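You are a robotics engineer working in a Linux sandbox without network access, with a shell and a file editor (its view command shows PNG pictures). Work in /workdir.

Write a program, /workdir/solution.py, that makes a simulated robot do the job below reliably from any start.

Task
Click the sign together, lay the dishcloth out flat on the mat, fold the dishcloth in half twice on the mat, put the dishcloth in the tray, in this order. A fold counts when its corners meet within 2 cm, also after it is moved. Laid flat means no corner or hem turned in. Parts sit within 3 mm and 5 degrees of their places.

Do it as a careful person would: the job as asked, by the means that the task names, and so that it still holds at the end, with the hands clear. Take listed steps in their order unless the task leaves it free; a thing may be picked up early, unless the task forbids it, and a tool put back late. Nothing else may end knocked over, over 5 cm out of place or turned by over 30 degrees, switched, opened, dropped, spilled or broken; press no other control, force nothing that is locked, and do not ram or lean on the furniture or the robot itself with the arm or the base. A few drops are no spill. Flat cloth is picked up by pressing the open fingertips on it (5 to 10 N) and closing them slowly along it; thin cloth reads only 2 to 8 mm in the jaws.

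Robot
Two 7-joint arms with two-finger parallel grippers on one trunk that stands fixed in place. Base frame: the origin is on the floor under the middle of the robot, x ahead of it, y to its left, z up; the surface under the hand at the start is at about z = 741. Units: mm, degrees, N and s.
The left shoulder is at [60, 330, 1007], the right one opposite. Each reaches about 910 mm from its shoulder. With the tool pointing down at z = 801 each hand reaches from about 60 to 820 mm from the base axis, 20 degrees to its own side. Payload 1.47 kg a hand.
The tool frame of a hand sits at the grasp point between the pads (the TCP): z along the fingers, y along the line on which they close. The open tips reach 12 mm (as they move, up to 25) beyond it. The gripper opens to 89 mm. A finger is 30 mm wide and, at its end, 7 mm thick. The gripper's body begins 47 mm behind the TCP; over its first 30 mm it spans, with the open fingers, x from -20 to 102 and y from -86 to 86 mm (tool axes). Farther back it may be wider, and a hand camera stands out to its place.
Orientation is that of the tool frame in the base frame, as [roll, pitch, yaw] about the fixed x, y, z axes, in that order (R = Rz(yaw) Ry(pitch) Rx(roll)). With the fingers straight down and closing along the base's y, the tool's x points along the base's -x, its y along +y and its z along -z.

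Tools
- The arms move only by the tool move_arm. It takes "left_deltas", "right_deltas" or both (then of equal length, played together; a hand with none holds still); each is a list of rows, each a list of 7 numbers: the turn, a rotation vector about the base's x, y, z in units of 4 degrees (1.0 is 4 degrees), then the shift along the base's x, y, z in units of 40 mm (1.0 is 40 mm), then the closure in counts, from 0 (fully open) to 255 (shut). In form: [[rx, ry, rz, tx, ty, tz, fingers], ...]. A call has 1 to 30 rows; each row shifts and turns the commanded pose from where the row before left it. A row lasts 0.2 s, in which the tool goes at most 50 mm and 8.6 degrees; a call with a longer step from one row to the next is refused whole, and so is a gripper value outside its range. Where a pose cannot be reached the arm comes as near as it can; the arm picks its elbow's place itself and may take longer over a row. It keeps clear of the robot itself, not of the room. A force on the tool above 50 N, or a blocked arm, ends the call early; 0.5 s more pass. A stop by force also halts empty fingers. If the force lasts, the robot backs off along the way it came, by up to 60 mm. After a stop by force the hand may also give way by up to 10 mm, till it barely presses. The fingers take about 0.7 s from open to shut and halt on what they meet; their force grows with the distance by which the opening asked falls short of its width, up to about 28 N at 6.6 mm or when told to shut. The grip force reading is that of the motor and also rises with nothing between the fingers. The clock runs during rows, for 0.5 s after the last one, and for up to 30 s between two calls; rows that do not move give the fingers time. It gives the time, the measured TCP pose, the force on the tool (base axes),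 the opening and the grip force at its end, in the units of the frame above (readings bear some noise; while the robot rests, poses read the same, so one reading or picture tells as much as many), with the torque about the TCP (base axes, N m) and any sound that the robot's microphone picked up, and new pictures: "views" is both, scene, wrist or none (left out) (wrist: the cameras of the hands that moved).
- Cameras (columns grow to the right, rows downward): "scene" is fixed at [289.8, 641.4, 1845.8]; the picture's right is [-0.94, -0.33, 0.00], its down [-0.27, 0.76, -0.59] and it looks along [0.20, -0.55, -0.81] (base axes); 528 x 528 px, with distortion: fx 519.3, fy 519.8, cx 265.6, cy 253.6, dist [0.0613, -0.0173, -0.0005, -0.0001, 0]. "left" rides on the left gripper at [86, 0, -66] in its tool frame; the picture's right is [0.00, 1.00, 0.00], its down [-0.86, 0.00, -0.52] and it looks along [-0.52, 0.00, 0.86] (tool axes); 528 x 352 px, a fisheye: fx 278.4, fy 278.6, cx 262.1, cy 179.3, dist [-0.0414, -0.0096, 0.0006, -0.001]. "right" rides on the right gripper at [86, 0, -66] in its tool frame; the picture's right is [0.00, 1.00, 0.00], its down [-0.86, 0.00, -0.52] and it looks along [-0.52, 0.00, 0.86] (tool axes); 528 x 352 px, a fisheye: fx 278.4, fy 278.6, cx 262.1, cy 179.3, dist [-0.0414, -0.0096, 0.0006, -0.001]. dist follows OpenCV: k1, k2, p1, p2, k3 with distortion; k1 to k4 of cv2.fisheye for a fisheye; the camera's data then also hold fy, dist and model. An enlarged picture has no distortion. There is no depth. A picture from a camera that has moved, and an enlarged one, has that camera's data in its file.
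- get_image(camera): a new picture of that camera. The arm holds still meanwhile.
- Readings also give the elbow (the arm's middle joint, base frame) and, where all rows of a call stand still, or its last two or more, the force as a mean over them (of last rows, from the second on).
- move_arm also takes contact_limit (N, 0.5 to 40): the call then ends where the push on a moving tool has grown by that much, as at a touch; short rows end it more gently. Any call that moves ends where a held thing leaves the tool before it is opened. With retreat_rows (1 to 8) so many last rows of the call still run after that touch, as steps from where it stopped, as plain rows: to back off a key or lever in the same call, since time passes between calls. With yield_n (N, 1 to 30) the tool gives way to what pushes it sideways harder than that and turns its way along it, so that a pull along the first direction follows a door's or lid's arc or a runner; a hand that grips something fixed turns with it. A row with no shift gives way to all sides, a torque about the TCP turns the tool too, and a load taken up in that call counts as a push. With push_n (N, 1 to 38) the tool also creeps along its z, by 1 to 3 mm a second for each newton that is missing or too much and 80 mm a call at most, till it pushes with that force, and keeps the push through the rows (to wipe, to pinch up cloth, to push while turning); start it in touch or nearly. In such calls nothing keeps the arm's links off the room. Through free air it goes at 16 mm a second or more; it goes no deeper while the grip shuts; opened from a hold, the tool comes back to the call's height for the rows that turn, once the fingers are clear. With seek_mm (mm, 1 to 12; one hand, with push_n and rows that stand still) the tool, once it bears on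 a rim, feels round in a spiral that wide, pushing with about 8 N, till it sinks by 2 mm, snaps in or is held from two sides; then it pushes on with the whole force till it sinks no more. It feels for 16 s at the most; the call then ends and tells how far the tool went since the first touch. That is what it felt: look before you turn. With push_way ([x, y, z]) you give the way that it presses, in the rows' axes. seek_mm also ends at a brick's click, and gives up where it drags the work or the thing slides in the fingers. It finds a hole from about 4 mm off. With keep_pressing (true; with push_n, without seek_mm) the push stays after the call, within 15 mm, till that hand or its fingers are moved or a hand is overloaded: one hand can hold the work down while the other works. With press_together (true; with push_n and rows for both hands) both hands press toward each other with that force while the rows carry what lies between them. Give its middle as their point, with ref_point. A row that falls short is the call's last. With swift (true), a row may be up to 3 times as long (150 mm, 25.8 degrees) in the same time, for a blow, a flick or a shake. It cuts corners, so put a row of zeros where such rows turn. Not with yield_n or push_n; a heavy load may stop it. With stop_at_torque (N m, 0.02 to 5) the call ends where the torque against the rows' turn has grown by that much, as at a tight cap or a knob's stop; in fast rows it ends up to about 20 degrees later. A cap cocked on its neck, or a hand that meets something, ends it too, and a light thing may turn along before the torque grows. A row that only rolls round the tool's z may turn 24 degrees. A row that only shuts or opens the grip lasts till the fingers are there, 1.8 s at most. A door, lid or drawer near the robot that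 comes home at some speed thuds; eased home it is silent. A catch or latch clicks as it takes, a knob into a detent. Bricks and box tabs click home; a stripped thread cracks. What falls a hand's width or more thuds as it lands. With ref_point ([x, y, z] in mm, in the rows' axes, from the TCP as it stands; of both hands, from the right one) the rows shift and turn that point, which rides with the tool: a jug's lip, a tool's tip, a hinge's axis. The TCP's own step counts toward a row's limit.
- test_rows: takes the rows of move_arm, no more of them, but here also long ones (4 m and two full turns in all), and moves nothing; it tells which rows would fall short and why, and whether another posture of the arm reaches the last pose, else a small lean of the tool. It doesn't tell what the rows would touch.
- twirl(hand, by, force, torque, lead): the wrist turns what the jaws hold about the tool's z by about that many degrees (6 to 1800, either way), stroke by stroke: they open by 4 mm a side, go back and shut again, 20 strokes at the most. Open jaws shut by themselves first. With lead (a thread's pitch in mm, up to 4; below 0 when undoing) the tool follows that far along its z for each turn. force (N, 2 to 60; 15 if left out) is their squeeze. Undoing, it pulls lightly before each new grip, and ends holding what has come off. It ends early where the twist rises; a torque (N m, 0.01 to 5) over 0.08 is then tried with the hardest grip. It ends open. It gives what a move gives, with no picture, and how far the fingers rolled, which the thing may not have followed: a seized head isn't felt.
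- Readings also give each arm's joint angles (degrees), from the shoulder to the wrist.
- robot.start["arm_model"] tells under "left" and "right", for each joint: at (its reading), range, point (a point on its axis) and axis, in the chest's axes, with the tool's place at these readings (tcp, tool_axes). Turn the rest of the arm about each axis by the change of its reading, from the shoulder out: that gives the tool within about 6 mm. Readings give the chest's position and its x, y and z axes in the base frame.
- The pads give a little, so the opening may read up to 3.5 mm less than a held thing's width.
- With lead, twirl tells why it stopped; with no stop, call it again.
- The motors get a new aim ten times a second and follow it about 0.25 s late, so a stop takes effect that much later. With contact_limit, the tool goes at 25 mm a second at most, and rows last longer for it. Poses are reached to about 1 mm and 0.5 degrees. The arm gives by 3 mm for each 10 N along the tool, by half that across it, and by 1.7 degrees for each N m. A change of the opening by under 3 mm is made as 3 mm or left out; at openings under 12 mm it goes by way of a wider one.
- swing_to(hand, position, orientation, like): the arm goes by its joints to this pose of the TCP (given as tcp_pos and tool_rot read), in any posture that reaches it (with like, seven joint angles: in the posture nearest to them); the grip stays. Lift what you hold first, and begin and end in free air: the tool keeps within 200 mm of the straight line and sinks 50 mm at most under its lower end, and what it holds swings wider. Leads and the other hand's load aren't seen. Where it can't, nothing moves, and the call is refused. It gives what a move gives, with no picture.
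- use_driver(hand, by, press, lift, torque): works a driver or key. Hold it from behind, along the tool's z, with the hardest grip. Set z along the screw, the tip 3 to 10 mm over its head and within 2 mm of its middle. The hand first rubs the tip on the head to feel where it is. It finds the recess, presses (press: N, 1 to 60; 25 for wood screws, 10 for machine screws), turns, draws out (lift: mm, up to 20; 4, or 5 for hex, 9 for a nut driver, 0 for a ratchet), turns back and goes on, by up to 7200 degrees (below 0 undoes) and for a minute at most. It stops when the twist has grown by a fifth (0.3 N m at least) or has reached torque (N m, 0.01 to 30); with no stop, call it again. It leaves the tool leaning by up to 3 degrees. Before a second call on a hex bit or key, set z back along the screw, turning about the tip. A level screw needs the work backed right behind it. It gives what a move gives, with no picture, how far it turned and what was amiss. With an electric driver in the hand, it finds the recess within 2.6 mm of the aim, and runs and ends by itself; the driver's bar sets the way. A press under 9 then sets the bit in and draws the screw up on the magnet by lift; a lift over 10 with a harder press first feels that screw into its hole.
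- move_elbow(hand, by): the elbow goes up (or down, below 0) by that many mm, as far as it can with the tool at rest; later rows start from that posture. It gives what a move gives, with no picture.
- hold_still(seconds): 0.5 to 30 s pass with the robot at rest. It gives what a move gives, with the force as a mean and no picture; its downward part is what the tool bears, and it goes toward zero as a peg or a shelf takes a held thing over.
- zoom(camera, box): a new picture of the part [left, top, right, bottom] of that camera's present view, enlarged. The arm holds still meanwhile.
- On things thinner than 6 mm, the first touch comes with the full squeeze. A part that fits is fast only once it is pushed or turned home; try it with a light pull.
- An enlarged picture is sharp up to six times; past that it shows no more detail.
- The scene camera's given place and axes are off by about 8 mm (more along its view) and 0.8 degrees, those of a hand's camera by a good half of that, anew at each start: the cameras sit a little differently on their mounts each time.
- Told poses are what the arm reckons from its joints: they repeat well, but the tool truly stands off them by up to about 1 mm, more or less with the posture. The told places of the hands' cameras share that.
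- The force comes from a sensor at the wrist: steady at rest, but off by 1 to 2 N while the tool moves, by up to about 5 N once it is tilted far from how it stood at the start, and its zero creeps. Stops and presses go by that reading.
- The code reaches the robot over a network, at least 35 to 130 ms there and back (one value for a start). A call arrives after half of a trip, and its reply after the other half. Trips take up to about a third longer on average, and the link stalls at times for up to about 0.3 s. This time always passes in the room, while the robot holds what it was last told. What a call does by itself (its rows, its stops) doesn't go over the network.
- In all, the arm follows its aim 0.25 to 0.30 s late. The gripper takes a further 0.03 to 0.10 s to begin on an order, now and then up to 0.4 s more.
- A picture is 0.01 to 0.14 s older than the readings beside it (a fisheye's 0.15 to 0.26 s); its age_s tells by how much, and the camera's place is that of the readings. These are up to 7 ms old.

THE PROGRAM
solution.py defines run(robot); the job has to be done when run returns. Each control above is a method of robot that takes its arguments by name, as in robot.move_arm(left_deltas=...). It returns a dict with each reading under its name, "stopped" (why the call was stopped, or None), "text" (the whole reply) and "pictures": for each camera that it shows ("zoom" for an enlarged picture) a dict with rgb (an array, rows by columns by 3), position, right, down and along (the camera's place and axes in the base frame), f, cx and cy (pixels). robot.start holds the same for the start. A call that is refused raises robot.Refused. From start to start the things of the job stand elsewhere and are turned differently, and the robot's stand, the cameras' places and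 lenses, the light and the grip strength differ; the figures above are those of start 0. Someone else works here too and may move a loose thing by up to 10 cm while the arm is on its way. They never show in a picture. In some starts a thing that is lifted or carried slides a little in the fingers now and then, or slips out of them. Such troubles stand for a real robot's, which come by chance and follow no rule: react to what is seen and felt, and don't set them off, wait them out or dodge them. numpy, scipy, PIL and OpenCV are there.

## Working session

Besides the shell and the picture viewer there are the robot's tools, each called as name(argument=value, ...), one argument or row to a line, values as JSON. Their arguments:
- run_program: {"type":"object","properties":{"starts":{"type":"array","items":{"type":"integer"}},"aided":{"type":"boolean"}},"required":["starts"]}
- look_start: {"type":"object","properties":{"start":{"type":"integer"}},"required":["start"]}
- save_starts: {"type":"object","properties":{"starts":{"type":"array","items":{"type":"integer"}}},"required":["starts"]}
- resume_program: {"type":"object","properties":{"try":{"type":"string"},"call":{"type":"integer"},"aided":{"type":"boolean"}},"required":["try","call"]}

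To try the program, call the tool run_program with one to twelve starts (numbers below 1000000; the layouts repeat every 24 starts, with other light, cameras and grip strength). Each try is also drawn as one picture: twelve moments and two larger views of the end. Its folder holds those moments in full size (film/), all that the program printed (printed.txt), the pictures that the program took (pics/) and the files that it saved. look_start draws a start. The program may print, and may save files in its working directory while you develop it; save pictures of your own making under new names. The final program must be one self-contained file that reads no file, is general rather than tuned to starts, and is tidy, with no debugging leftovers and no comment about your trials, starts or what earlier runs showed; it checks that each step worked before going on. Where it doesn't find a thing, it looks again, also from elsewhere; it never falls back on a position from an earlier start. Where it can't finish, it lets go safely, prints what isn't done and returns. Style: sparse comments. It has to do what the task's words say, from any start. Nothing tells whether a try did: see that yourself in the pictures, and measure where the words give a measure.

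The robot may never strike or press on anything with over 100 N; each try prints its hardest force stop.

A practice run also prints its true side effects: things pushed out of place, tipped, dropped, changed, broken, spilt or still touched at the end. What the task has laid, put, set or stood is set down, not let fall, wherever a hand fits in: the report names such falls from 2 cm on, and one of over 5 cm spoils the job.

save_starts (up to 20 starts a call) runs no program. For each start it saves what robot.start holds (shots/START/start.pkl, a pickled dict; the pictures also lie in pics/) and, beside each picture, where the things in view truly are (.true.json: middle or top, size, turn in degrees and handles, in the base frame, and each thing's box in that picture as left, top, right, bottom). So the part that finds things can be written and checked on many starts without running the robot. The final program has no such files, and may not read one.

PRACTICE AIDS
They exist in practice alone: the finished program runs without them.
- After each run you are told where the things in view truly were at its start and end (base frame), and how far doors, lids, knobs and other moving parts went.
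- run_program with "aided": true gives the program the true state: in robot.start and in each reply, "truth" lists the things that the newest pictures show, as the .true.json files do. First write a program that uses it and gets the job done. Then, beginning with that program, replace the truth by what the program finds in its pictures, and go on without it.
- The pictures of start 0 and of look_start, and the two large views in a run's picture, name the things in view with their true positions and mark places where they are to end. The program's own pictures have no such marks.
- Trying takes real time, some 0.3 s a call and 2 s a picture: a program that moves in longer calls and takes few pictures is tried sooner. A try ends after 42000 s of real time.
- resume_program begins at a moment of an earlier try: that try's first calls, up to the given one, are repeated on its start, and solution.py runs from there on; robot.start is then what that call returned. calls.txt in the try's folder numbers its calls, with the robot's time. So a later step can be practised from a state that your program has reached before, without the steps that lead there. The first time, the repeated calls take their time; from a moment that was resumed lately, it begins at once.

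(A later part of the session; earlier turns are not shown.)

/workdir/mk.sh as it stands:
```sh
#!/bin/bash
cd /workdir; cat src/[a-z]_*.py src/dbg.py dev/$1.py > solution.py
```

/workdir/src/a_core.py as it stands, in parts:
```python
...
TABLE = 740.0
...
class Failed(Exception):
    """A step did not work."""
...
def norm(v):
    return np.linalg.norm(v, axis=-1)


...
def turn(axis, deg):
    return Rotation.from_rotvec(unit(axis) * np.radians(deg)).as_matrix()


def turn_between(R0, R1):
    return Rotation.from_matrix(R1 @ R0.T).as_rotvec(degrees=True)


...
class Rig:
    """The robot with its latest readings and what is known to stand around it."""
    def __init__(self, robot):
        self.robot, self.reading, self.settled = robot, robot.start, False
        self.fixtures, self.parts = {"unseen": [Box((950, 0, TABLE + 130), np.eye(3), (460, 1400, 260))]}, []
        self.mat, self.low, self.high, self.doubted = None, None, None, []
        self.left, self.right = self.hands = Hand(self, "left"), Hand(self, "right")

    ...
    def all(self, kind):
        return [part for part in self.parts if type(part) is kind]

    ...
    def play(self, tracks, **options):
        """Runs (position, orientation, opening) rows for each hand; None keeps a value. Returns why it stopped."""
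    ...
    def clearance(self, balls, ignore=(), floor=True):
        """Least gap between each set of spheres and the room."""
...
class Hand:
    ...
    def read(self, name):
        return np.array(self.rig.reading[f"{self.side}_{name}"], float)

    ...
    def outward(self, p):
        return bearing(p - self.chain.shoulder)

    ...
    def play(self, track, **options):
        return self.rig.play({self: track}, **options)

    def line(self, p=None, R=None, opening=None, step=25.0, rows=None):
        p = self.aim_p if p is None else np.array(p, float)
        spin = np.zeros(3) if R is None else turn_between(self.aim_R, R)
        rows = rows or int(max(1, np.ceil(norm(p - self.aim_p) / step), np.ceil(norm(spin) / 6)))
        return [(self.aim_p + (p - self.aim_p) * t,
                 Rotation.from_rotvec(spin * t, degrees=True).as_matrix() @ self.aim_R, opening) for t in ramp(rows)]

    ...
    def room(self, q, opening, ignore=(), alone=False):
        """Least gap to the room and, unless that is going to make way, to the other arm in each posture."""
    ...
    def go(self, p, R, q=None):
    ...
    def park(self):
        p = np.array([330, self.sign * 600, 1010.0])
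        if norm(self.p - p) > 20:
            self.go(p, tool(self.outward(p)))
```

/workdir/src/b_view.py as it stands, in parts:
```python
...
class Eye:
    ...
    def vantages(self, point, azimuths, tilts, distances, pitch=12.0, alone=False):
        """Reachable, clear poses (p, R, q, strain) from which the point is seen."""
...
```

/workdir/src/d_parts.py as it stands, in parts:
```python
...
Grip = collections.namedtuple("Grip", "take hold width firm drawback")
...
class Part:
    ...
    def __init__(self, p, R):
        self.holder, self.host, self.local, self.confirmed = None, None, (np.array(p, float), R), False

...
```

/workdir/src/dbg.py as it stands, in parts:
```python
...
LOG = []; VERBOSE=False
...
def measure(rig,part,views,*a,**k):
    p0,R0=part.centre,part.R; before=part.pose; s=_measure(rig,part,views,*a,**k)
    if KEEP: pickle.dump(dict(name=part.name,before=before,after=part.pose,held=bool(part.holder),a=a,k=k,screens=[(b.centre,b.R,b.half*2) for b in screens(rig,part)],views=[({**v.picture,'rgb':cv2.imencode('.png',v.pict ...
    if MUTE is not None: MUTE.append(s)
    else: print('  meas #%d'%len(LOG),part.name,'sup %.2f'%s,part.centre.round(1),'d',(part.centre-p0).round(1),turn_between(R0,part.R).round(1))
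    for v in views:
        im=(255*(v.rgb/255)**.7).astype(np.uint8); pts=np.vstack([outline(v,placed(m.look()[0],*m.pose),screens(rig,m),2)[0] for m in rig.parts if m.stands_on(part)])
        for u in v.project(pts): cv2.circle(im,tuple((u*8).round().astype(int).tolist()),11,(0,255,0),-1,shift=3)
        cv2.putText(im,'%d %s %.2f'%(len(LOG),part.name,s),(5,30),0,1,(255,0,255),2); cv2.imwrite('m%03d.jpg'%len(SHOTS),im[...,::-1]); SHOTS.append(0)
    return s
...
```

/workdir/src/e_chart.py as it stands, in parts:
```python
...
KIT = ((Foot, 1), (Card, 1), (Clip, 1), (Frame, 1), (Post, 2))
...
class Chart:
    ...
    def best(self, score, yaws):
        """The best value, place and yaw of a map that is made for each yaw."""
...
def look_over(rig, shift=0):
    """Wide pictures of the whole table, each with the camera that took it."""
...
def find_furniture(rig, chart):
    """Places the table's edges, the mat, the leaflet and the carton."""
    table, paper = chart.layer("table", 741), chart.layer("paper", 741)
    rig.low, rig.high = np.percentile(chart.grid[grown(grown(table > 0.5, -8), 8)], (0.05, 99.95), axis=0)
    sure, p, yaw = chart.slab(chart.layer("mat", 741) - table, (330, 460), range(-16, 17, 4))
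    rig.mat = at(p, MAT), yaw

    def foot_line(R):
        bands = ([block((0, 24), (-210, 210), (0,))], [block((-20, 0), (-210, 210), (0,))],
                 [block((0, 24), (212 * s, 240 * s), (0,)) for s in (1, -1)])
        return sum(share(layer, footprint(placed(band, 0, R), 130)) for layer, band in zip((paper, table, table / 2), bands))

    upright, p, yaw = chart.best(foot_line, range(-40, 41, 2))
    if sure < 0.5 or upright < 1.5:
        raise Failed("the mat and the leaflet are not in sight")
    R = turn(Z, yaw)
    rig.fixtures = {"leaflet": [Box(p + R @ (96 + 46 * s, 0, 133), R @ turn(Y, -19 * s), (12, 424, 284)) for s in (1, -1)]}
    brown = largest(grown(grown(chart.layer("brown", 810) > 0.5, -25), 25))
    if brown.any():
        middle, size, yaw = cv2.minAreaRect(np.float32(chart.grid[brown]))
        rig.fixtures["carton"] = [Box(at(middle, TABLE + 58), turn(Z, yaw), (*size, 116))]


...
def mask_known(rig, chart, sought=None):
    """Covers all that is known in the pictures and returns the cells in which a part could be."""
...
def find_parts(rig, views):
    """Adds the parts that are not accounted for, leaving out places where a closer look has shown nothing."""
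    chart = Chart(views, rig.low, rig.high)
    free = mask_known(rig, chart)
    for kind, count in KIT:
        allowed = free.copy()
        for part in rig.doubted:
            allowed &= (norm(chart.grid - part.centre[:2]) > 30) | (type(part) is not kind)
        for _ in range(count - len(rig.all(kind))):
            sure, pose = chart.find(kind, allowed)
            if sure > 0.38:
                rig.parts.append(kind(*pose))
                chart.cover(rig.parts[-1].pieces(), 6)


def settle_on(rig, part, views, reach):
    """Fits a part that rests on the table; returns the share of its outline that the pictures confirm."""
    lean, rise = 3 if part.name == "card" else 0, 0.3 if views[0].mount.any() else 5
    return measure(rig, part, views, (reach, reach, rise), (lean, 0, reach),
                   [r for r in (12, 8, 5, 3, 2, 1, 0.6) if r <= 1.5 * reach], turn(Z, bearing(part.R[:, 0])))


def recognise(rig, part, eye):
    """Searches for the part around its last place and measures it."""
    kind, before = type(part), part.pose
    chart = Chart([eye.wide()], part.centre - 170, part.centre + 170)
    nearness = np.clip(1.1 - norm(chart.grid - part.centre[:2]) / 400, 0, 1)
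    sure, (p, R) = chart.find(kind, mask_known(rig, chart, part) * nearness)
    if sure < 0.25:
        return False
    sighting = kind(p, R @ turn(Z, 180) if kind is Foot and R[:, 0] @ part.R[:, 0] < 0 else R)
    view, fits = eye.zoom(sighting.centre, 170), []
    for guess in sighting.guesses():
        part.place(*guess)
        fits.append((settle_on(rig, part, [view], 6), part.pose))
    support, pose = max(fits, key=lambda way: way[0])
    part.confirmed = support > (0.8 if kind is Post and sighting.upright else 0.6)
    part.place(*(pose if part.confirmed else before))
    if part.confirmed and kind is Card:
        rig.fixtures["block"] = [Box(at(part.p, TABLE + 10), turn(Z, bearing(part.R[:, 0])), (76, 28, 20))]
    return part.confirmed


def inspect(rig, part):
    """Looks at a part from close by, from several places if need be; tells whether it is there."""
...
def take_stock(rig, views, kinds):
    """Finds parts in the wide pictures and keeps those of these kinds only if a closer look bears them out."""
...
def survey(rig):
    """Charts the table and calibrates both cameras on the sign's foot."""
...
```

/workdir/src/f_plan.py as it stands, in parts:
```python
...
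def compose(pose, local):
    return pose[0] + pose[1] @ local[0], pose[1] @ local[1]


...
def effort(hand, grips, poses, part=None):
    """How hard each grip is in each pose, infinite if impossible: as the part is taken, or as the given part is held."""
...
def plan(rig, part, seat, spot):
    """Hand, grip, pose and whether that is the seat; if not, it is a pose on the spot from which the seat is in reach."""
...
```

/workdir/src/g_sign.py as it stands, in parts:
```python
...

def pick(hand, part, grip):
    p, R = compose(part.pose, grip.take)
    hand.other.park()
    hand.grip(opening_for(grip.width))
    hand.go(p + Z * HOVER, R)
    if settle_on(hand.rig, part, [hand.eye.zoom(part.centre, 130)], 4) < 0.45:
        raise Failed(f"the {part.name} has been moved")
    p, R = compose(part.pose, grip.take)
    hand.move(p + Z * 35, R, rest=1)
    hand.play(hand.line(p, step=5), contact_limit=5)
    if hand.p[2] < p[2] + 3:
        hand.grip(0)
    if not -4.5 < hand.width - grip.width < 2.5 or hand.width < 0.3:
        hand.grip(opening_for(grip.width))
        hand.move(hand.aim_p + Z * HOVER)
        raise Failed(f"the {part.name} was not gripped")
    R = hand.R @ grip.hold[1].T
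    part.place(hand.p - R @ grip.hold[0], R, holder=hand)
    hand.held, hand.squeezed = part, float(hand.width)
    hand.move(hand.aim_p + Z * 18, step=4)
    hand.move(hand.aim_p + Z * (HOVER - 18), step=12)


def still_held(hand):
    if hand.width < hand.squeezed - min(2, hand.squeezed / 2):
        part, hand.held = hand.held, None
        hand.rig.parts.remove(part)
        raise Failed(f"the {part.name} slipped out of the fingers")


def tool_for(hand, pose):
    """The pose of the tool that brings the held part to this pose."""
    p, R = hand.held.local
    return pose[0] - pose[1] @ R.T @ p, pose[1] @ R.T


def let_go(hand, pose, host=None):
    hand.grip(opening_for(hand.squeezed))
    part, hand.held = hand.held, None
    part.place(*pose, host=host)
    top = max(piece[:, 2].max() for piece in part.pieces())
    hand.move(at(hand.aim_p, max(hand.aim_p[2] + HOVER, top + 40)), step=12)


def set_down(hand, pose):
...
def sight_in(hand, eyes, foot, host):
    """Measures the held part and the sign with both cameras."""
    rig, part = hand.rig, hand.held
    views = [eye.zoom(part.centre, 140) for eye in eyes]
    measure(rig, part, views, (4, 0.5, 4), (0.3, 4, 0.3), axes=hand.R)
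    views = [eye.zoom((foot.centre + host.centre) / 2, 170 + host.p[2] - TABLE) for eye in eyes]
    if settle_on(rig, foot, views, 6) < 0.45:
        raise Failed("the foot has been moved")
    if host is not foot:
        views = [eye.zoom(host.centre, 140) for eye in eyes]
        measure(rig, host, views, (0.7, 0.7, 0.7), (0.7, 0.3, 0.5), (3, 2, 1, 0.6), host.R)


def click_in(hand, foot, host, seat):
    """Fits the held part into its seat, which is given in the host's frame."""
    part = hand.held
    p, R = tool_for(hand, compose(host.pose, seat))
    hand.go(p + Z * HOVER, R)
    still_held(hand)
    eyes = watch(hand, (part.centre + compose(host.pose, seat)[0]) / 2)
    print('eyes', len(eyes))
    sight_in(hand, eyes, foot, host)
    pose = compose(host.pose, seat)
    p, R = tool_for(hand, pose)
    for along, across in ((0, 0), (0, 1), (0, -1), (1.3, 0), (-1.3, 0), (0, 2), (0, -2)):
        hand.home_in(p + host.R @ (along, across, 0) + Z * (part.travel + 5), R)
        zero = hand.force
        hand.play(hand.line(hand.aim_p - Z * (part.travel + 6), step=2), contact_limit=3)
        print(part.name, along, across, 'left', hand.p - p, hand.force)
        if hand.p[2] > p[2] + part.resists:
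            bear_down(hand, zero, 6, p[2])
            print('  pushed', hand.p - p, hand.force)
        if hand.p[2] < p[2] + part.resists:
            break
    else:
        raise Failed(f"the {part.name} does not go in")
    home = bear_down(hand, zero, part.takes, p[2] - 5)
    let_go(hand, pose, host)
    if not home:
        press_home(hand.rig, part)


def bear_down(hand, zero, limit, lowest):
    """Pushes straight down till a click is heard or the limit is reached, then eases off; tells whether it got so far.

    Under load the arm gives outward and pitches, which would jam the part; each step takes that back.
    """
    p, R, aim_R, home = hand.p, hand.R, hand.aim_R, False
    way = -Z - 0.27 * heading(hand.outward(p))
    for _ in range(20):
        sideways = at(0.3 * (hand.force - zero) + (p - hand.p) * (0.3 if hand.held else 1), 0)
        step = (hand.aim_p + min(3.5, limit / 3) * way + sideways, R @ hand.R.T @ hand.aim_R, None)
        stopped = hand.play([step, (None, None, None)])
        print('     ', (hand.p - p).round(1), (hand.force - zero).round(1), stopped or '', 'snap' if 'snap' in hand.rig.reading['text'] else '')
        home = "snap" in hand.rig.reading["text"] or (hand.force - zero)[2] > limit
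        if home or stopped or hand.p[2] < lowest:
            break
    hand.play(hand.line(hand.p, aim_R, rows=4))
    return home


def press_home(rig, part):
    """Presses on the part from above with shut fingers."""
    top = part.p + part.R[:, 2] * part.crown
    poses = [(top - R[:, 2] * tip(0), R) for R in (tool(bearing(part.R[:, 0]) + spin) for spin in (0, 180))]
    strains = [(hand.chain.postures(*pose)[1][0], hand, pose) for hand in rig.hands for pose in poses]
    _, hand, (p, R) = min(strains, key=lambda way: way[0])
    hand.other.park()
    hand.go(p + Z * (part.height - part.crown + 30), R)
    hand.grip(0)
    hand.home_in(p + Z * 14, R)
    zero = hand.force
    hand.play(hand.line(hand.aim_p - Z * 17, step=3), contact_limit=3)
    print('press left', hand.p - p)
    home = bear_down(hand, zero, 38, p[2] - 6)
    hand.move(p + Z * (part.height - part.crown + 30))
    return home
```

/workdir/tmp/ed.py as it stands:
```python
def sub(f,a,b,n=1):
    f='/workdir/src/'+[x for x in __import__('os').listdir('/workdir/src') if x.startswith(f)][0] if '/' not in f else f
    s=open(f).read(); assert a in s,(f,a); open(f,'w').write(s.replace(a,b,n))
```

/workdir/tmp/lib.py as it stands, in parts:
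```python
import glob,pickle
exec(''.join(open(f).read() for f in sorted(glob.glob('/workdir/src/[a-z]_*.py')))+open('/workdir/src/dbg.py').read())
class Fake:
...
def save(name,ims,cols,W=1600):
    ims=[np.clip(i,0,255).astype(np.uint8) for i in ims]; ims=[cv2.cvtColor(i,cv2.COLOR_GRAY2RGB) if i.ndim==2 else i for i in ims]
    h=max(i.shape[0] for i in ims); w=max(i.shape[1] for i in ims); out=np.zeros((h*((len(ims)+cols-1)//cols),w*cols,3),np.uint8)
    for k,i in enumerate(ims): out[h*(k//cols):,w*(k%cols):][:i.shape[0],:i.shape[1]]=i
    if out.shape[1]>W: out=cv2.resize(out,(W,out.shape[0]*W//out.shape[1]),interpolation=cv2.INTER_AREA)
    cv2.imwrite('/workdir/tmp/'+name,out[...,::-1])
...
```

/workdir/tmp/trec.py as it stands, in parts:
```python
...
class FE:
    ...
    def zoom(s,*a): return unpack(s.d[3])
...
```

```bash
cd /workdir && python3 - <<'EOF'
exec(open('/workdir/tmp/ed.py').read())
sub('e_','sighting.upright else 0.6)','sighting.upright else 0.63)')
sub('e_','''    free = mask_known(rig, chart)
    for kind, count in KIT:
        allowed = free.copy()
        for part in rig.doubted:
            allowed &= (norm(chart.grid - part.centre[:2]) > 30) | (type(part) is not kind)
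''','''    free = mask_known(rig, chart) * np.clip(1.25 - norm(chart.grid - rig.mat[0][:2]) / 1500, 0, 1)
    for kind, count in KIT:
        allowed = free.copy()
        for part in rig.doubted:
            allowed *= (norm(chart.grid - part.centre[:2]) > 30) | (type(part) is not kind)
''')
sub('e_','if sure > 0.38:','if sure > 0.33:')
sub('e_','turn(Z, yaw), (*size, 116))]','turn(Z, yaw), (*np.maximum(np.add(size, 30), 200), 116))]')
f='/workdir/src/g_sign.py'
s=open(f).read()
s=s.replace('''def pick(hand, part, grip):
    p, R = compose(part.pose, grip.take)
''','''SEATS = ((Post, Foot, (32, 0, 14)), (Post, Foot, (-32, 0, 14)), (Frame, Foot, (0, 0, 74)),
         (Card, Frame, (0, 0, 17)), (Clip, Card, (0, 0, 50)))


def locate(rig, kind):
    """A loose part of this kind; the table is searched again, and from under the cloth, if none is known."""
    for shift in (0, 60, -60, None):
        for part in sorted(rig.all(kind), key=lambda part: part.fumbled):
            if not part.host:
                if part.confirmed or inspect(rig, part):
                    return part
                rig.parts.remove(part)
        if shift is None:
            raise Failed(f"the {kind.__name__.lower()} was not found")
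        if shift == 60 or not (shift or rig.dropped):
            uncover(rig)
        rig.doubted = []
        take_stock(rig, list(look_over(rig, shift)), [kind])


def pick(hand, part, grip):
    p, R = compose(part.pose, grip.take)
    part.confirmed, part.fumbled = False, part.fumbled + 1
''')
s=s.replace("[hand.eye.zoom(part.centre, 130)], 4) < 0.45:","[hand.eye.zoom(part.centre, 130)], 4) < (0.62 if part.fumbled == 1 else 0.42):")
s=s.replace('''        part, hand.held = hand.held, None
        hand.rig.parts.remove(part)
''','''        part, hand.held, hand.rig.dropped = hand.held, None, True
        hand.rig.parts.remove(part)
''')
s=s.replace('''    measure(rig, part, views, (4, 0.5, 4), (0.3, 4, 0.3), axes=hand.R)
''','''    if measure(rig, part, views, (4, 0.5, 4), (0.3, 4, 0.3), axes=hand.R) < 0.6:
        if measure(rig, part, views, (10, 0.5, 10), (0.5, 15, 0.5), (20, 16, 12, 8, 5, 3, 2, 1, 0.6), hand.R) < 0.42:
            raise Failed(f"the {part.name} is not seen in the fingers")
''')
s=s.replace('''    part = hand.held
    p, R = tool_for(hand, compose(host.pose, seat))
''','''    part = hand.held
    p, R = tool_for(hand, compose(host.pose, seat))
    hand.other.park()
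''')
s=s.replace('''    print('eyes', len(eyes))
''','')
s=s.replace('''    let_go(hand, pose, host)
    if not home:
        press_home(hand.rig, part)
''','''    let_go(hand, pose, host)
    if not home:
        press_home(hand.rig, part)
''')
s=s.replace("        print(part.name, along, across, 'left', hand.p - p, hand.force)\n","        dbg(part.name, along, across, 'left', hand.p - p, hand.force)\n")
s=s.replace("            print('  pushed', hand.p - p, hand.force)\n","            dbg('  pushed', hand.p - p, hand.force)\n")
s=s.replace("        print('     ', (hand.p","        dbg2('     ', (hand.p").replace("    print('press left'","    dbg('press left'")
s+='''

def proudness(rig, part):
    """How far a fitted part stands above its seat; None if it is not seen there."""
    foot, seat = rig.all(Foot)[0], part.local
    hands = sorted(rig.hands, key=lambda hand: norm(part.p - hand.chain.shoulder))
    for hand in hands:
        spots = hand.eye.vantages(part.centre, hand.outward(part.p) + np.arange(-40, 41, 20), (50, 65), (260,), alone=True)
        for spot in sorted(spots, key=lambda spot: spot[3] + 6 * abs(spot[1][:, 0] @ foot.R[:, 0]) - 4 * spot[1][2, 2])[:1]:
            hand.other.park()
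            hand.grip(89)
            hand.go(*spot[:3])
            views = [hand.eye.zoom((part.centre + foot.centre) / 2, 150 + part.p[2] - TABLE)]
            rig.parts.remove(part)
            settle_on(rig, foot, views, 4)
            rig.parts.append(part)
            support = measure(rig, part, views, (0.7, 0.5, 5), (0.5, 1.5, 0.5), axes=part.R)
            proud, part.local = part.local[0][2] - seat[0][2], seat
            dbg('check', part.name, round(support, 2), round(proud, 1))
            if support > 0.5:
                return proud
    return None


def back_off(rig):
    """Takes both hands up and away from whatever they are close to."""
    for hand in rig.hands:
        hand.aim_p, hand.aim_R = hand.p, hand.R
        if hand.held is None and hand.opening < 20:
            hand.grip(45)
        if hand.room(hand.q[None], hand.width, alone=True)[0] < 25:
            hand.play(hand.line(hand.p + Z * 60, step=12))


def free_spot(rig):
    spots = np.array([rig.mat[0] + (dx, dy, 0) for dx in (0, -70, 60) for dy in (-40, -130, 40)])
    return spots[np.minimum(rig.clearance(np.c_[spots, np.zeros(len(spots))][:, None], floor=False), 130).argmax()]


def mount(rig, kind, host, place):
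    """Gets one part into its place on the host."""
    foot, seat, troubles = rig.all(Foot)[0], (np.array(place, float), np.eye(3)), 0
    for _ in range(12):
        hand = next((hand for hand in rig.hands if hand.held), None)
        try:
            if hand:
                still_held(hand)
                if not inspect(rig, foot):
                    raise Failed("the foot was not found")
                part = hand.held
                if troubles % 2 == 0 and part.rests(foot.p):
                    put_aside(hand)
                    continue
            else:
                part = locate(rig, kind)
                hand, grip, pose, final = plan(rig, part, compose(host.pose, seat), free_spot(rig))
                dbg('PLAN', part.name, hand.side, final)
                pick(hand, part, grip)
                if not final:
                    set_down(hand, pose)
                    continue
                seat = seat[0], host.R.T @ pose[1]
            click_in(hand, foot, host, seat)
            for _ in range(3):
                proud = proudness(rig, part)
                if proud is None or proud < 2:
                    break
                press_home(rig, part)
            if proud is None:
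                rig.parts.remove(part)
                rig.dropped = True
                raise Failed(f"the {part.name} is not in its place")
            return
        except Failed as why:
            print(f"Trying again: {why}.")
            troubles += 1
            back_off(rig)
    raise Failed(f"the {kind.__name__.lower()} could not be fitted")


def put_aside(hand):
    """Sets the held part down on the mat in the way that suits the arm best."""
    part = hand.held
    rests = part.rests(free_spot(hand.rig))
    rests += [(p, R @ turn(Z, spin)) for p, R in rests for spin in part.spins if type(part) is Post]
    hold = (-part.local[1].T @ part.local[0], part.local[1].T)
    hand.held = None
    cost = effort(hand, [Grip(hold, hold, hand.squeezed, True, 0)], rests, part)[0]
    hand.held = part
    if not np.isfinite(cost.min()):
        raise Failed(f"the {part.name} cannot be set down")
    hand.other.park()
    set_down(hand, rests[cost.argmin()])


def build_sign(rig):
    for kind, host, place in SEATS:
        mount(rig, kind, next(part for part in rig.all(host) if host is Foot or part.host), place)
'''
open(f,'w').write(s)
sub('d_','self.confirmed = None, None, (np.array(p, float), R), False','self.confirmed, self.fumbled = None, None, (np.array(p, float), R), False, 0')
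sub('a_','self.doubted = None, None, None, []','self.doubted, self.dropped = None, None, None, [], False')
s=open('/workdir/src/dbg.py').read()
s=s.replace("    else: print('  meas #%d'%len(LOG),part.name,'sup %.2f'%s,part.centre.round(1),'d',(part.centre-p0).round(1),turn_between(R0,part.R).round(1))","    else: (dbg if s<.62 or norm(part.centre-p0)>3.5 else dbg2)('  meas m%d'%len(SHOTS),part.name,'sup %.2f'%s,part.centre.round(1),'d',(part.centre-p0).round(1),turn_between(R0,part.R).round(1))")
s+='''
def dbg2(*a): print('#%d'%len(LOG),*a,file=open('log.txt','a'))
def dbg(*a): dbg2(*a); QUIET or print('#%d'%len(LOG),*a)
QUIET=False
_rec=recognise
def recognise(rig,part,eye):
    global MUTE
    MUTE=[]; ok=_rec(rig,part,eye); (dbg2 if ok else dbg)(' rec m%d'%len(SHOTS),part.name,ok,np.round(MUTE,2),part.centre.round()); MUTE=None
    return ok
'''
open('/workdir/src/dbg.py','w').write(s)
EOF
cat > dev/e42.py <<'EOF'
def uncover(rig): dbg('UNCOVER')
def run(robot):
    global QUIET; QUIET=True
    rig=Rig(robot); survey(rig)
    try: build_sign(rig)
    except Failed as why: print('FAILED',why)
    for h in rig.hands: h.park()
EOF
./mk.sh e42
```

```text
(no output)
```

run_program(
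  starts=[48,49,52,54,56,57],
  aided=true,
)

```text
start 48: the program ran to its end; ended at 4473 s after 2892 calls; force stops 0; side effects: none; picture: runs/062_start48/film.png
truly, at the start (base frame, mm): card frame middle [678.0, -317.0, 769.0], turned -164.0 degrees; offer card middle [693.0, 149.0, 778.0], turned -87.0 degrees; header clip middle [689.0, 272.0, 755.0], turned 82.0 degrees; sign post middle [685.0, -209.0, 749.0], turned 176.0 degrees; sign post middle [670.0, -111.0, 749.0], turned 98.0 degrees; dishcloth middle [458.0, 253.0, 739.0], its own corners [[316.0, 462.0, 741.0], [273.0, 199.0, 674.0], [592.0, 52.0, 742.0], [691.0, 315.0, 741.0]], 100% lying open; mat top [490.0, -100.0, 741.0], turned -90.0 degrees; show tray top [545.0, -543.0, 744.0], turned -80.0 degrees; tray middle [545.0, -543.0, 771.0], turned -80.0 degrees; card block middle [691.0, 149.0, 750.0], turned -87.0 degrees; sign foot middle [715.0, 0.0, 752.0], turned -90.0 degrees
truly, at the end (base frame, mm): card frame middle [678.0, -317.0, 769.0], turned -164.0 degrees; offer card middle [693.0, 149.0, 778.0], turned -87.0 degrees; header clip middle [689.0, 272.0, 755.0], turned 82.0 degrees; sign post middle [715.0, -33.0, 791.0], turned -148.0 degrees; sign post middle [715.0, 31.0, 790.0], turned -151.0 degrees; dishcloth middle [458.0, 253.0, 739.0], its own corners [[316.0, 462.0, 741.0], [273.0, 199.0, 674.0], [592.0, 52.0, 742.0], [691.0, 315.0, 741.0]], 100% lying open; mat top [490.0, -100.0, 741.0], turned -90.0 degrees; show tray top [545.0, -543.0, 744.0], turned -80.0 degrees; tray middle [545.0, -543.0, 771.0], turned -80.0 degrees
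Trying again: the right arm cannot reach [716. -32. 881.].
Trying again: the post was not found.
Trying again: the post was not found.
Trying again: the post was not found.
Trying again: the post was not found.
Trying again: the post was not found.
Trying again: the post was not found.
Trying again: the post was not found.
Trying again: the post was not found.
Trying again: the post was not found.
Trying again: the post was not found.
Trying again: the post was not found.
FAILED the post could not be fitted

start 49: the program ran to its end; ended at 6058 s after 3959 calls; force stops 0; side effects: none; picture: runs/062_start49/film.png
truly, at the start (base frame, mm): card frame middle [697.0, -111.0, 769.0], turned 155.0 degrees; offer card middle [720.0, 269.0, 778.0], turned -76.0 degrees; header clip middle [720.0, 394.0, 755.0], turned -136.0 degrees; sign post middle [685.0, 221.0, 750.0], turned -93.0 degrees; sign post middle [765.0, 161.0, 749.0], turned -97.0 degrees; dishcloth middle [477.0, 346.0, 741.0], its own corners [[274.0, 496.0, 736.0], [271.0, 214.0, 738.0], [672.0, 205.0, 741.0], [676.0, 479.0, 741.0]], 100% lying open; mat top [490.0, 0.0, 741.0], turned -90.0 degrees; show tray top [533.0, -393.0, 744.0], turned -91.0 degrees; card block middle [718.0, 269.0, 750.0], turned -76.0 degrees
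truly, at the end (base frame, mm): card frame middle [697.0, -111.0, 769.0], turned 155.0 degrees; offer card middle [720.0, 269.0, 778.0], turned -76.0 degrees; header clip middle [720.0, 394.0, 755.0], turned -136.0 degrees; sign post middle [715.0, 132.0, 790.0], turned -138.0 degrees; sign post middle [491.0, -41.0, 750.0], turned -120.0 degrees; dishcloth middle [477.0, 346.0, 741.0], its own corners [[274.0, 496.0, 736.0], [271.0, 214.0, 738.0], [672.0, 205.0, 741.0], [676.0, 479.0, 741.0]], 100% lying open; mat top [490.0, 0.0, 741.0], turned -90.0 degrees; show tray top [533.0, -393.0, 744.0], turned -91.0 degrees; tray middle [533.0, -393.0, 771.0], turned -91.0 degrees
Trying again: the post was not found.
Trying again: the post was not found.
Trying again: the post was not found.
Trying again: the post was not found.
Trying again: the post was not found.
Trying again: the post was not found.
Trying again: the post was not found.
Trying again: the post was not found.
Trying again: the post was not found.
Trying again: the post was not found.
Trying again: the post was not found.
Trying again: the post was not found.
FAILED the post could not be fitted

start 52: the program ran to its end; ended at 511 s after 338 calls; force stops 0; side effects: none; picture: runs/062_start52/film.png
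truly, at the start (base frame, mm): card frame middle [619.0, -209.0, 769.0], turned 18.0 degrees; offer card middle [644.0, 78.0, 778.0], turned -92.0 degrees; header clip middle [706.0, 148.0, 755.0], turned 96.0 degrees; sign post middle [659.0, -328.0, 749.0], turned 115.0 degrees; sign post middle [742.0, -320.0, 749.0], turned -153.0 degrees; dishcloth middle [402.0, 270.0, 739.0], its own corners [[249.0, 472.0, 741.0], [223.0, 204.0, 671.0], [547.0, 77.0, 742.0], [631.0, 345.0, 741.0]], 100% lying open; mat top [440.0, -150.0, 741.0], turned -90.0 degrees; show tray top [490.0, -585.0, 744.0], turned -92.0 degrees; card block middle [642.0, 78.0, 750.0], turned -92.0 degrees; tray middle [490.0, -585.0, 771.0], turned -92.0 degrees; sign foot middle [665.0, -50.0, 752.0], turned -90.0 degrees
truly, at the end (base frame, mm): card frame middle [664.0, -50.0, 842.0], turned 90.0 degrees; offer card middle [664.0, -50.0, 860.0], turned -90.0 degrees; header clip middle [663.0, -50.0, 895.0], turned 90.0 degrees; sign post middle [665.0, -82.0, 790.0], turned -151.0 degrees; sign post middle [665.0, -18.0, 790.0], turned -151.0 degrees; dishcloth middle [402.0, 270.0, 739.0], its own corners [[249.0, 472.0, 741.0], [223.0, 204.0, 671.0], [547.0, 77.0, 742.0], [631.0, 345.0, 741.0]], 100% lying open; mat top [440.0, -150.0, 741.0], turned -90.0 degrees; show tray top [490.0, -585.0, 744.0], turned -92.0 degrees; tray middle [490.0, -585.0, 771.0], turned -92.0 degrees

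start 54: the program ran to its end; ended at 2589 s after 1766 calls; force stops 0; side effects: none; picture: runs/062_start54/film.png
truly, at the start (base frame, mm): card frame middle [730.0, -184.0, 768.0], turned 11.0 degrees; offer card middle [705.0, 273.0, 778.0], turned -88.0 degrees; header clip middle [632.0, 271.0, 755.0], turned 58.0 degrees; sign post middle [732.0, 163.0, 749.0], turned -108.0 degrees; sign post middle [698.0, 32.0, 749.0], turned -12.0 degrees; dishcloth middle [421.0, 375.0, 740.0], its own corners [[241.0, 553.0, 741.0], [213.0, 275.0, 709.0], [593.0, 205.0, 742.0], [638.0, 483.0, 741.0]], 100% lying open; mat top [440.0, 50.0, 741.0], turned -90.0 degrees; show tray top [475.0, -394.0, 744.0], turned -90.0 degrees; sign foot middle [665.0, 150.0, 752.0], turned -90.0 degrees; tray middle [475.0, -394.0, 771.0], turned -90.0 degrees
truly, at the end (base frame, mm): card frame middle [730.0, -184.0, 768.0], turned 11.0 degrees; offer card middle [705.0, 273.0, 778.0], turned -88.0 degrees; header clip middle [632.0, 271.0, 755.0], turned 58.0 degrees; sign post middle [665.0, 182.0, 790.0], turned 162.0 degrees; sign post middle [444.0, 11.0, 750.0], turned 0.0 degrees; dishcloth middle [421.0, 375.0, 740.0], its own corners [[241.0, 553.0, 741.0], [213.0, 275.0, 709.0], [593.0, 205.0, 742.0], [638.0, 483.0, 741.0]], 100% lying open; mat top [440.0, 50.0, 741.0], turned -90.0 degrees; show tray top [475.0, -394.0, 744.0], turned -90.0 degrees; tray middle [475.0, -394.0, 771.0], turned -90.0 degrees
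Trying again: the post was not found.
Trying again: the post has been moved.
Trying again: the post has been moved.
Trying again: the post was not found.
Trying again: the post has been moved.
Trying again: the post was not found.
Trying again: the post has been moved.
Trying again: the post has been moved.
Trying again: the post has been moved.
Trying again: the post has been moved.
Trying again: the post has been moved.
Trying again: the post has been moved.
FAILED the post could not be fitted

start 56: the program ran to its end; ended at 553 s after 360 calls; force stops 0; side effects: none; picture: runs/062_start56/film.png
truly, at the start (base frame, mm): card frame middle [684.0, -127.0, 768.0], turned -114.0 degrees; offer card middle [679.0, 257.0, 778.0], turned -88.0 degrees; header clip middle [702.0, 403.0, 755.0], turned 6.0 degrees; sign post middle [610.0, 261.0, 749.0], turned -27.0 degrees; sign post middle [803.0, -183.0, 749.0], turned 130.0 degrees; dishcloth middle [409.0, 314.0, 740.0], its own corners [[273.0, 526.0, 741.0], [222.0, 265.0, 677.0], [545.0, 121.0, 742.0], [633.0, 347.0, 741.0]], 97% lying open; mat top [440.0, 0.0, 741.0], turned -90.0 degrees; show tray top [522.0, -421.0, 744.0], turned -87.0 degrees; tray middle [522.0, -421.0, 771.0], turned -87.0 degrees; card block middle [677.0, 256.0, 750.0], turned -88.0 degrees; sign foot middle [665.0, 100.0, 752.0], turned -90.0 degrees; stock carton middle [870.0, -520.0, 795.0], turned -90.0 degrees
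truly, at the end (base frame, mm): card frame middle [664.0, 100.0, 842.0], turned -90.0 degrees; offer card middle [665.0, 99.0, 860.0], turned -90.0 degrees; header clip middle [665.0, 99.0, 895.0], turned -89.0 degrees; sign post middle [665.0, 132.0, 790.0], turned 159.0 degrees; sign post middle [665.0, 69.0, 790.0], turned 104.0 degrees; dishcloth middle [409.0, 314.0, 740.0], its own corners [[273.0, 526.0, 741.0], [222.0, 265.0, 677.0], [545.0, 121.0, 742.0], [635.0, 350.0, 741.0]], 97% lying open; mat top [440.0, 0.0, 741.0], turned -90.0 degrees; show tray top [522.0, -421.0, 744.0], turned -87.0 degrees; tray middle [522.0, -421.0, 771.0], turned -87.0 degrees
Trying again: the post has been moved.

start 57: the program ran to its end; ended at 5655 s after 3710 calls; force stops 0; side effects: none; picture: runs/062_start57/film.png
truly, at the start (base frame, mm): card frame middle [617.0, -348.0, 769.0], turned 26.0 degrees; offer card middle [626.0, 85.0, 778.0], turned -78.0 degrees; header clip middle [719.0, 137.0, 755.0], turned -104.0 degrees; sign post middle [661.0, -264.0, 749.0], turned -124.0 degrees; sign post middle [740.0, -372.0, 749.0], turned -28.0 degrees; dishcloth middle [470.0, 277.0, 741.0], its own corners [[259.0, 416.0, 741.0], [270.0, 134.0, 741.0], [672.0, 145.0, 741.0], [661.0, 426.0, 741.0]], 100% lying open; mat top [440.0, -150.0, 741.0], turned -90.0 degrees; show tray top [560.0, -562.0, 744.0], turned -90.0 degrees; card block middle [625.0, 85.0, 750.0], turned -78.0 degrees; sign foot middle [665.0, -50.0, 752.0], turned -90.0 degrees; tray middle [560.0, -562.0, 771.0], turned -90.0 degrees; leaflet middle [859.0, -50.0, 873.0], turned -90.0 degrees
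truly, at the end (base frame, mm): card frame middle [617.0, -348.0, 769.0], turned 26.0 degrees; offer card middle [626.0, 85.0, 778.0], turned -78.0 degrees; header clip middle [719.0, 137.0, 755.0], turned -104.0 degrees; sign post middle [665.0, -18.0, 790.0], turned -141.0 degrees; sign post middle [442.0, -187.0, 750.0], turned 60.0 degrees; dishcloth middle [470.0, 277.0, 741.0], its own corners [[259.0, 416.0, 741.0], [270.0, 134.0, 741.0], [672.0, 145.0, 741.0], [661.0, 426.0, 741.0]], 100% lying open; mat top [440.0, -150.0, 741.0], turned -90.0 degrees; show tray top [560.0, -562.0, 744.0], turned -90.0 degrees; tray middle [560.0, -562.0, 771.0], turned -90.0 degrees
Trying again: the post was not found.
Trying again: the post was not found.
Trying again: the post was not found.
Trying again: the post was not found.
Trying again: the post was not found.
Trying again: the post was not found.
Trying again: the post was not found.
Trying again: the post was not found.
Trying again: the post was not found.
Trying again: the post was not found.
Trying again: the post was not found.
FAILED the post could not be fitted
```

```bash
cd /workdir; for n in 57 48; do echo "== $n"; grep -v "^#[0-9]*       " runs/062_start$n/log.txt | sed -n 7,42p | cut -c1-150; done; echo == 52; grep -v "^#[0-9]*       " runs/062_start52/log.txt | grep "check\|PLAN\|left" | cut -c1-130
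```

```text
== 57
#106 PLAN post right True
#112   meas m20 post sup 0.95 [ 661.3 -264.4  749.5] d [-0.8 -1.2  0.4] [ 0.  -0.  -0.2]
#125   meas m21 post sup 0.84 [666.4 -17.7 838. ] d [ 0.8  0.1 -1.5] [-0.1 -0.2 -0. ]
#127   meas m23 foot sup 0.65 [665.2 -49.3 752.3] d [-0.2  0.3 -0.2] [0.  0.  0.1]
#130 post 0 0 left [0.42 0.36 7.56] [ 0.   0.1 -0.8]
#137   pushed [0.42 0.16 0.76] [0.2 0.3 1.6]
#150   meas m25 foot sup 0.77 [665.9 -49.1 752.4] d [0.7 0.2 0.1] [-0.   0.  -0.2]
#150   meas m26 post sup 0.95 [665.9 -17.3 789.2] d [ 0.  -0.2 -0.2] [ 0.2 -0.4  0. ]
#150 check post 0.95 -0.2
#150 PLAN post right False
#157   meas m27 post sup 0.98 [ 740.1 -371.3  748.3] d [ 0.2 -0.   0. ] [-0.   0.  -0.2]
#174  rec m32 post False [0.27 0.3  0.34 0.34] [ 440. -188.  750.]
#178  rec m36 post False [0.   0.15 0.2  0.07] [ 440. -188.  750.]
#182  rec m40 post False [0.11 0.26 0.34 0.14] [ 440. -188.  750.]
#182 UNCOVER
#207  rec m44 post False [0.25 0.3  0.47 0.36] [666. -17. 789.]
#211  rec m48 post False [0.31 0.36 0.41 0.35] [666. -17. 789.]
#215  rec m52 post False [0.31 0.49 0.45 0.39] [666. -17. 789.]
#219  rec m56 post False [0.18 0.3  0.38 0.2 ] [ 434. -182.  749.]
#223  rec m60 post False [0.07 0.19 0.18 0.08] [ 434. -182.  749.]
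#227  rec m64 post False [0.18 0.31 0.38 0.2 ] [ 434. -182.  749.]
#231  rec m68 post False [0.01 0.13 0.21 0.06] [ 460. -198.  749.]
#235  rec m72 post False [0.   0.04 0.18 0.02] [ 460. -198.  749.]
#239  rec m76 post False [0.03 0.16 0.25 0.09] [ 460. -198.  749.]
#243  rec m80 post False [0.32 0.44 0.41 0.42] [ 286. -336.  749.]
#247  rec m84 post False [0.43 0.43 0.4  0.44] [ 286. -336.  749.]
#252  rec m85 post False [0.1] [ 286. -336.  749.]
#257  rec m89 post False [0.41 0.43 0.48 0.48] [ 408. -166.  749.]
#261  rec m93 post False [0.26 0.38 0.46 0.28] [ 408. -166.  749.]
#265  rec m97 post False [0.39 0.43 0.48 0.49] [ 408. -166.  749.]
#270  rec m101 post False [0.51 0.51 0.41 0.42] [288.  50. 749.]
#273  rec m101 post False [] [288.  50. 749.]
#276  rec m101 post False [] [288.  50. 749.]
#276 UNCOVER
#300  rec m105 post False [0.3  0.36 0.38 0.38] [ 434. -182.  749.]
#304  rec m109 post False [0.07 0.19 0.19 0.06] [ 434. -182.  749.]
== 48
#105 PLAN post right True
#109   meas m20 post sup 0.97 [ 668.5 -109.   750.4] d [0.5 2.7 1.1] [0.  0.  0.1]
#122   meas m21 post sup 0.90 [715.5  32.5 838.8] d [ 1.3  1.4 -0.9] [ 0.  -0.4 -0. ]
#124   meas m23 foot sup 0.46 [716.3  -1.1 752.5] d [ 2.1 -0.1  0. ] [-0.  -0.  -0.1]
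#126 post 0 0 left [0.02 0.51 8.63] [-0.3 -0.3 -0.6]
#134   pushed [-0.58  0.61  1.33] [-0.2  0.4  0.7]
#146   meas m25 foot sup 0.78 [715.9  -0.5 752.8] d [-0.3  0.6  0.2] [ 0.   0.  -0.3]
#146   meas m26 post sup 0.96 [716.3  31.2 789. ] d [ 0.  -0.3 -0.7] [ 0.1 -0.   0. ]
#146 check post 0.96 -0.7
#146 PLAN post right True
#152   meas m27 post sup 0.92 [ 683.8 -209.5  748.4] d [-0.2  0.5 -0.1] [-0. -0.  0.]
#163   meas m28 post sup 0.86 [716.4 -31.4 840.5] d [0.5 0.8 0.9] [ 0.1 -0.6 -0. ]
#165   meas m30 foot sup 0.67 [715.5  -0.1 753.1] d [-0.4  0.4  0.3] [0.  0.  1.9]
#168 post 0 0 left [ 0.08 -0.04  0.96] [-0.4  0.2  0.9]
#182 UNCOVER
#209  rec m36 post False [0.41 0.37 0.36 0.39] [716. -32. 790.]
#213  rec m40 post False [0.22 0.35 0.35 0.35] [716. -32. 790.]
#217  rec m44 post False [0.3  0.4  0.44 0.28] [716. -32. 790.]
#223  rec m44 post False [] [715.  32. 790.]
#227  rec m48 post False [0.3  0.39 0.44 0.28] [715.  32. 790.]
#230  rec m48 post False [] [715.  32. 790.]
#235  rec m48 post False [] [330. -60. 749.]
#238  rec m48 post False [] [330. -60. 749.]
#242  rec m52 post False [0.41 0.4  0.4  0.42] [330. -60. 749.]
#245  rec m52 post False [] [334.  18. 749.]
#248  rec m52 post False [] [334.  18. 749.]
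#251  rec m52 post False [] [334.  18. 749.]
#254  rec m52 post False [] [332. -30. 749.]
#257  rec m52 post False [] [332. -30. 749.]
#260  rec m52 post False [] [332. -30. 749.]
#264  rec m52 post False [] [332.  48. 749.]
#267  rec m52 post False [] [332.  48. 749.]
#270  rec m52 post False [] [332.  48. 749.]
#275  rec m56 post False [0.42 0.39 0.42 0.43] [332. -90. 749.]
#279  rec m60 post False [0.26 0.36 0.42 0.42] [332. -90. 749.]
#283  rec m64 post False [0.23 0.37 0.38 0.42] [332. -90. 749.]
== 52
#102 PLAN post right True
#125 post 0 0 left [-0.22 -0.05  0.66] [-0.1 -2.4  2.9]
#139 check post 0.95 -0.3
#139 PLAN post right True
#164 post 0 0 left [-0.06  0.44  0.44] [-0.9 -2.   2.6]
#178 check post 0.94 0.6
#178 PLAN frame right True
#201 frame 0 0 left [0.02 0.17 9.3 ] [-0.4  0.1 -0.6]
#227 check frame 0.86 -0.8
#227 PLAN card right True
#254 card 0 0 left [ 0.01  0.65 -1.94] [-0.4  0.3 -0.1]
#267 check card 0.95 -1.2
#267 PLAN clip left True
#293 clip 0 0 left [-0.12 -0.15  6.67] [-0.1 -0.2  1.1]
#317 press left [ 0.15  0.15 -0.82]
#334 check clip 0.86 -1.5
```

```bash
cd /workdir && rm -f tmp/a.png; python3 - <<'EOF'
exec(open('/workdir/tmp/lib.py').read())
def m(n,k): return cv2.imread(f'runs/062_start{n}/m{k:03d}.jpg')[...,::-1]
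import subprocess
print(subprocess.run("grep 'rec m' runs/062_start49/log.txt | grep False| head -3; grep -B3 -A3 'PLAN post' runs/062_start54/log.txt | grep -v '      ' | sed -n 8,22p",shell=True,capture_output=True,text=True).stdout)
save('a.png',[m(57,32),m(57,35),m(48,23),m(48,24),m(48,30),m(48,31),m(49,31),m(54,31)],4,1900)
EOF
```

```text
#168  rec m32 post False [0.23 0.22 0.34 0.33] [492. -38. 750.]
#172  rec m36 post False [0.41 0.45 0.48 0.48] [492. -38. 750.]
#176  rec m40 post False [0.28 0.22 0.27 0.18] [492. -38. 750.]
#136   meas m22 post sup 0.90 [666.5 181.6 838.3] d [ 1.1 -0.2 -1.4] [0.1 0.  0. ]
#138   meas m24 foot sup 0.73 [665.7 148.  752.7] d [ 0.3 -1.7  0.2] [0.  0.  0.2]
--
#409  rec m156 post False [] [664. 194. 776.]
#415  rec m160 post False [0.38 0.38 0.41 0.4 ] [444.  -8. 749.]
#419  rec m164 post True [0.57 0.57 0.66 0.22] [447.  11. 749.]
#419 PLAN post left True
#425   meas m164 post sup 0.15 [446.6  11.2 748.6] d [0. 0. 0.] [0. 0. 0.]
#430  rec m169 post False [0.16 0.24 0.27 0.2 ] [447.  11. 749.]
#434  rec m173 post False [0.22 0.29 0.32 0.21] [447.  11. 749.]
--
#481  rec m189 post False [] [662. 194. 776.]
#486  rec m193 post False [0.18 0.2  0.19 0.15] [444. -10. 749.]
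#490  rec m197 post True [0.23 0.57 0.65 0.5 ] [447.  11. 749.]
#490 PLAN post left True
```

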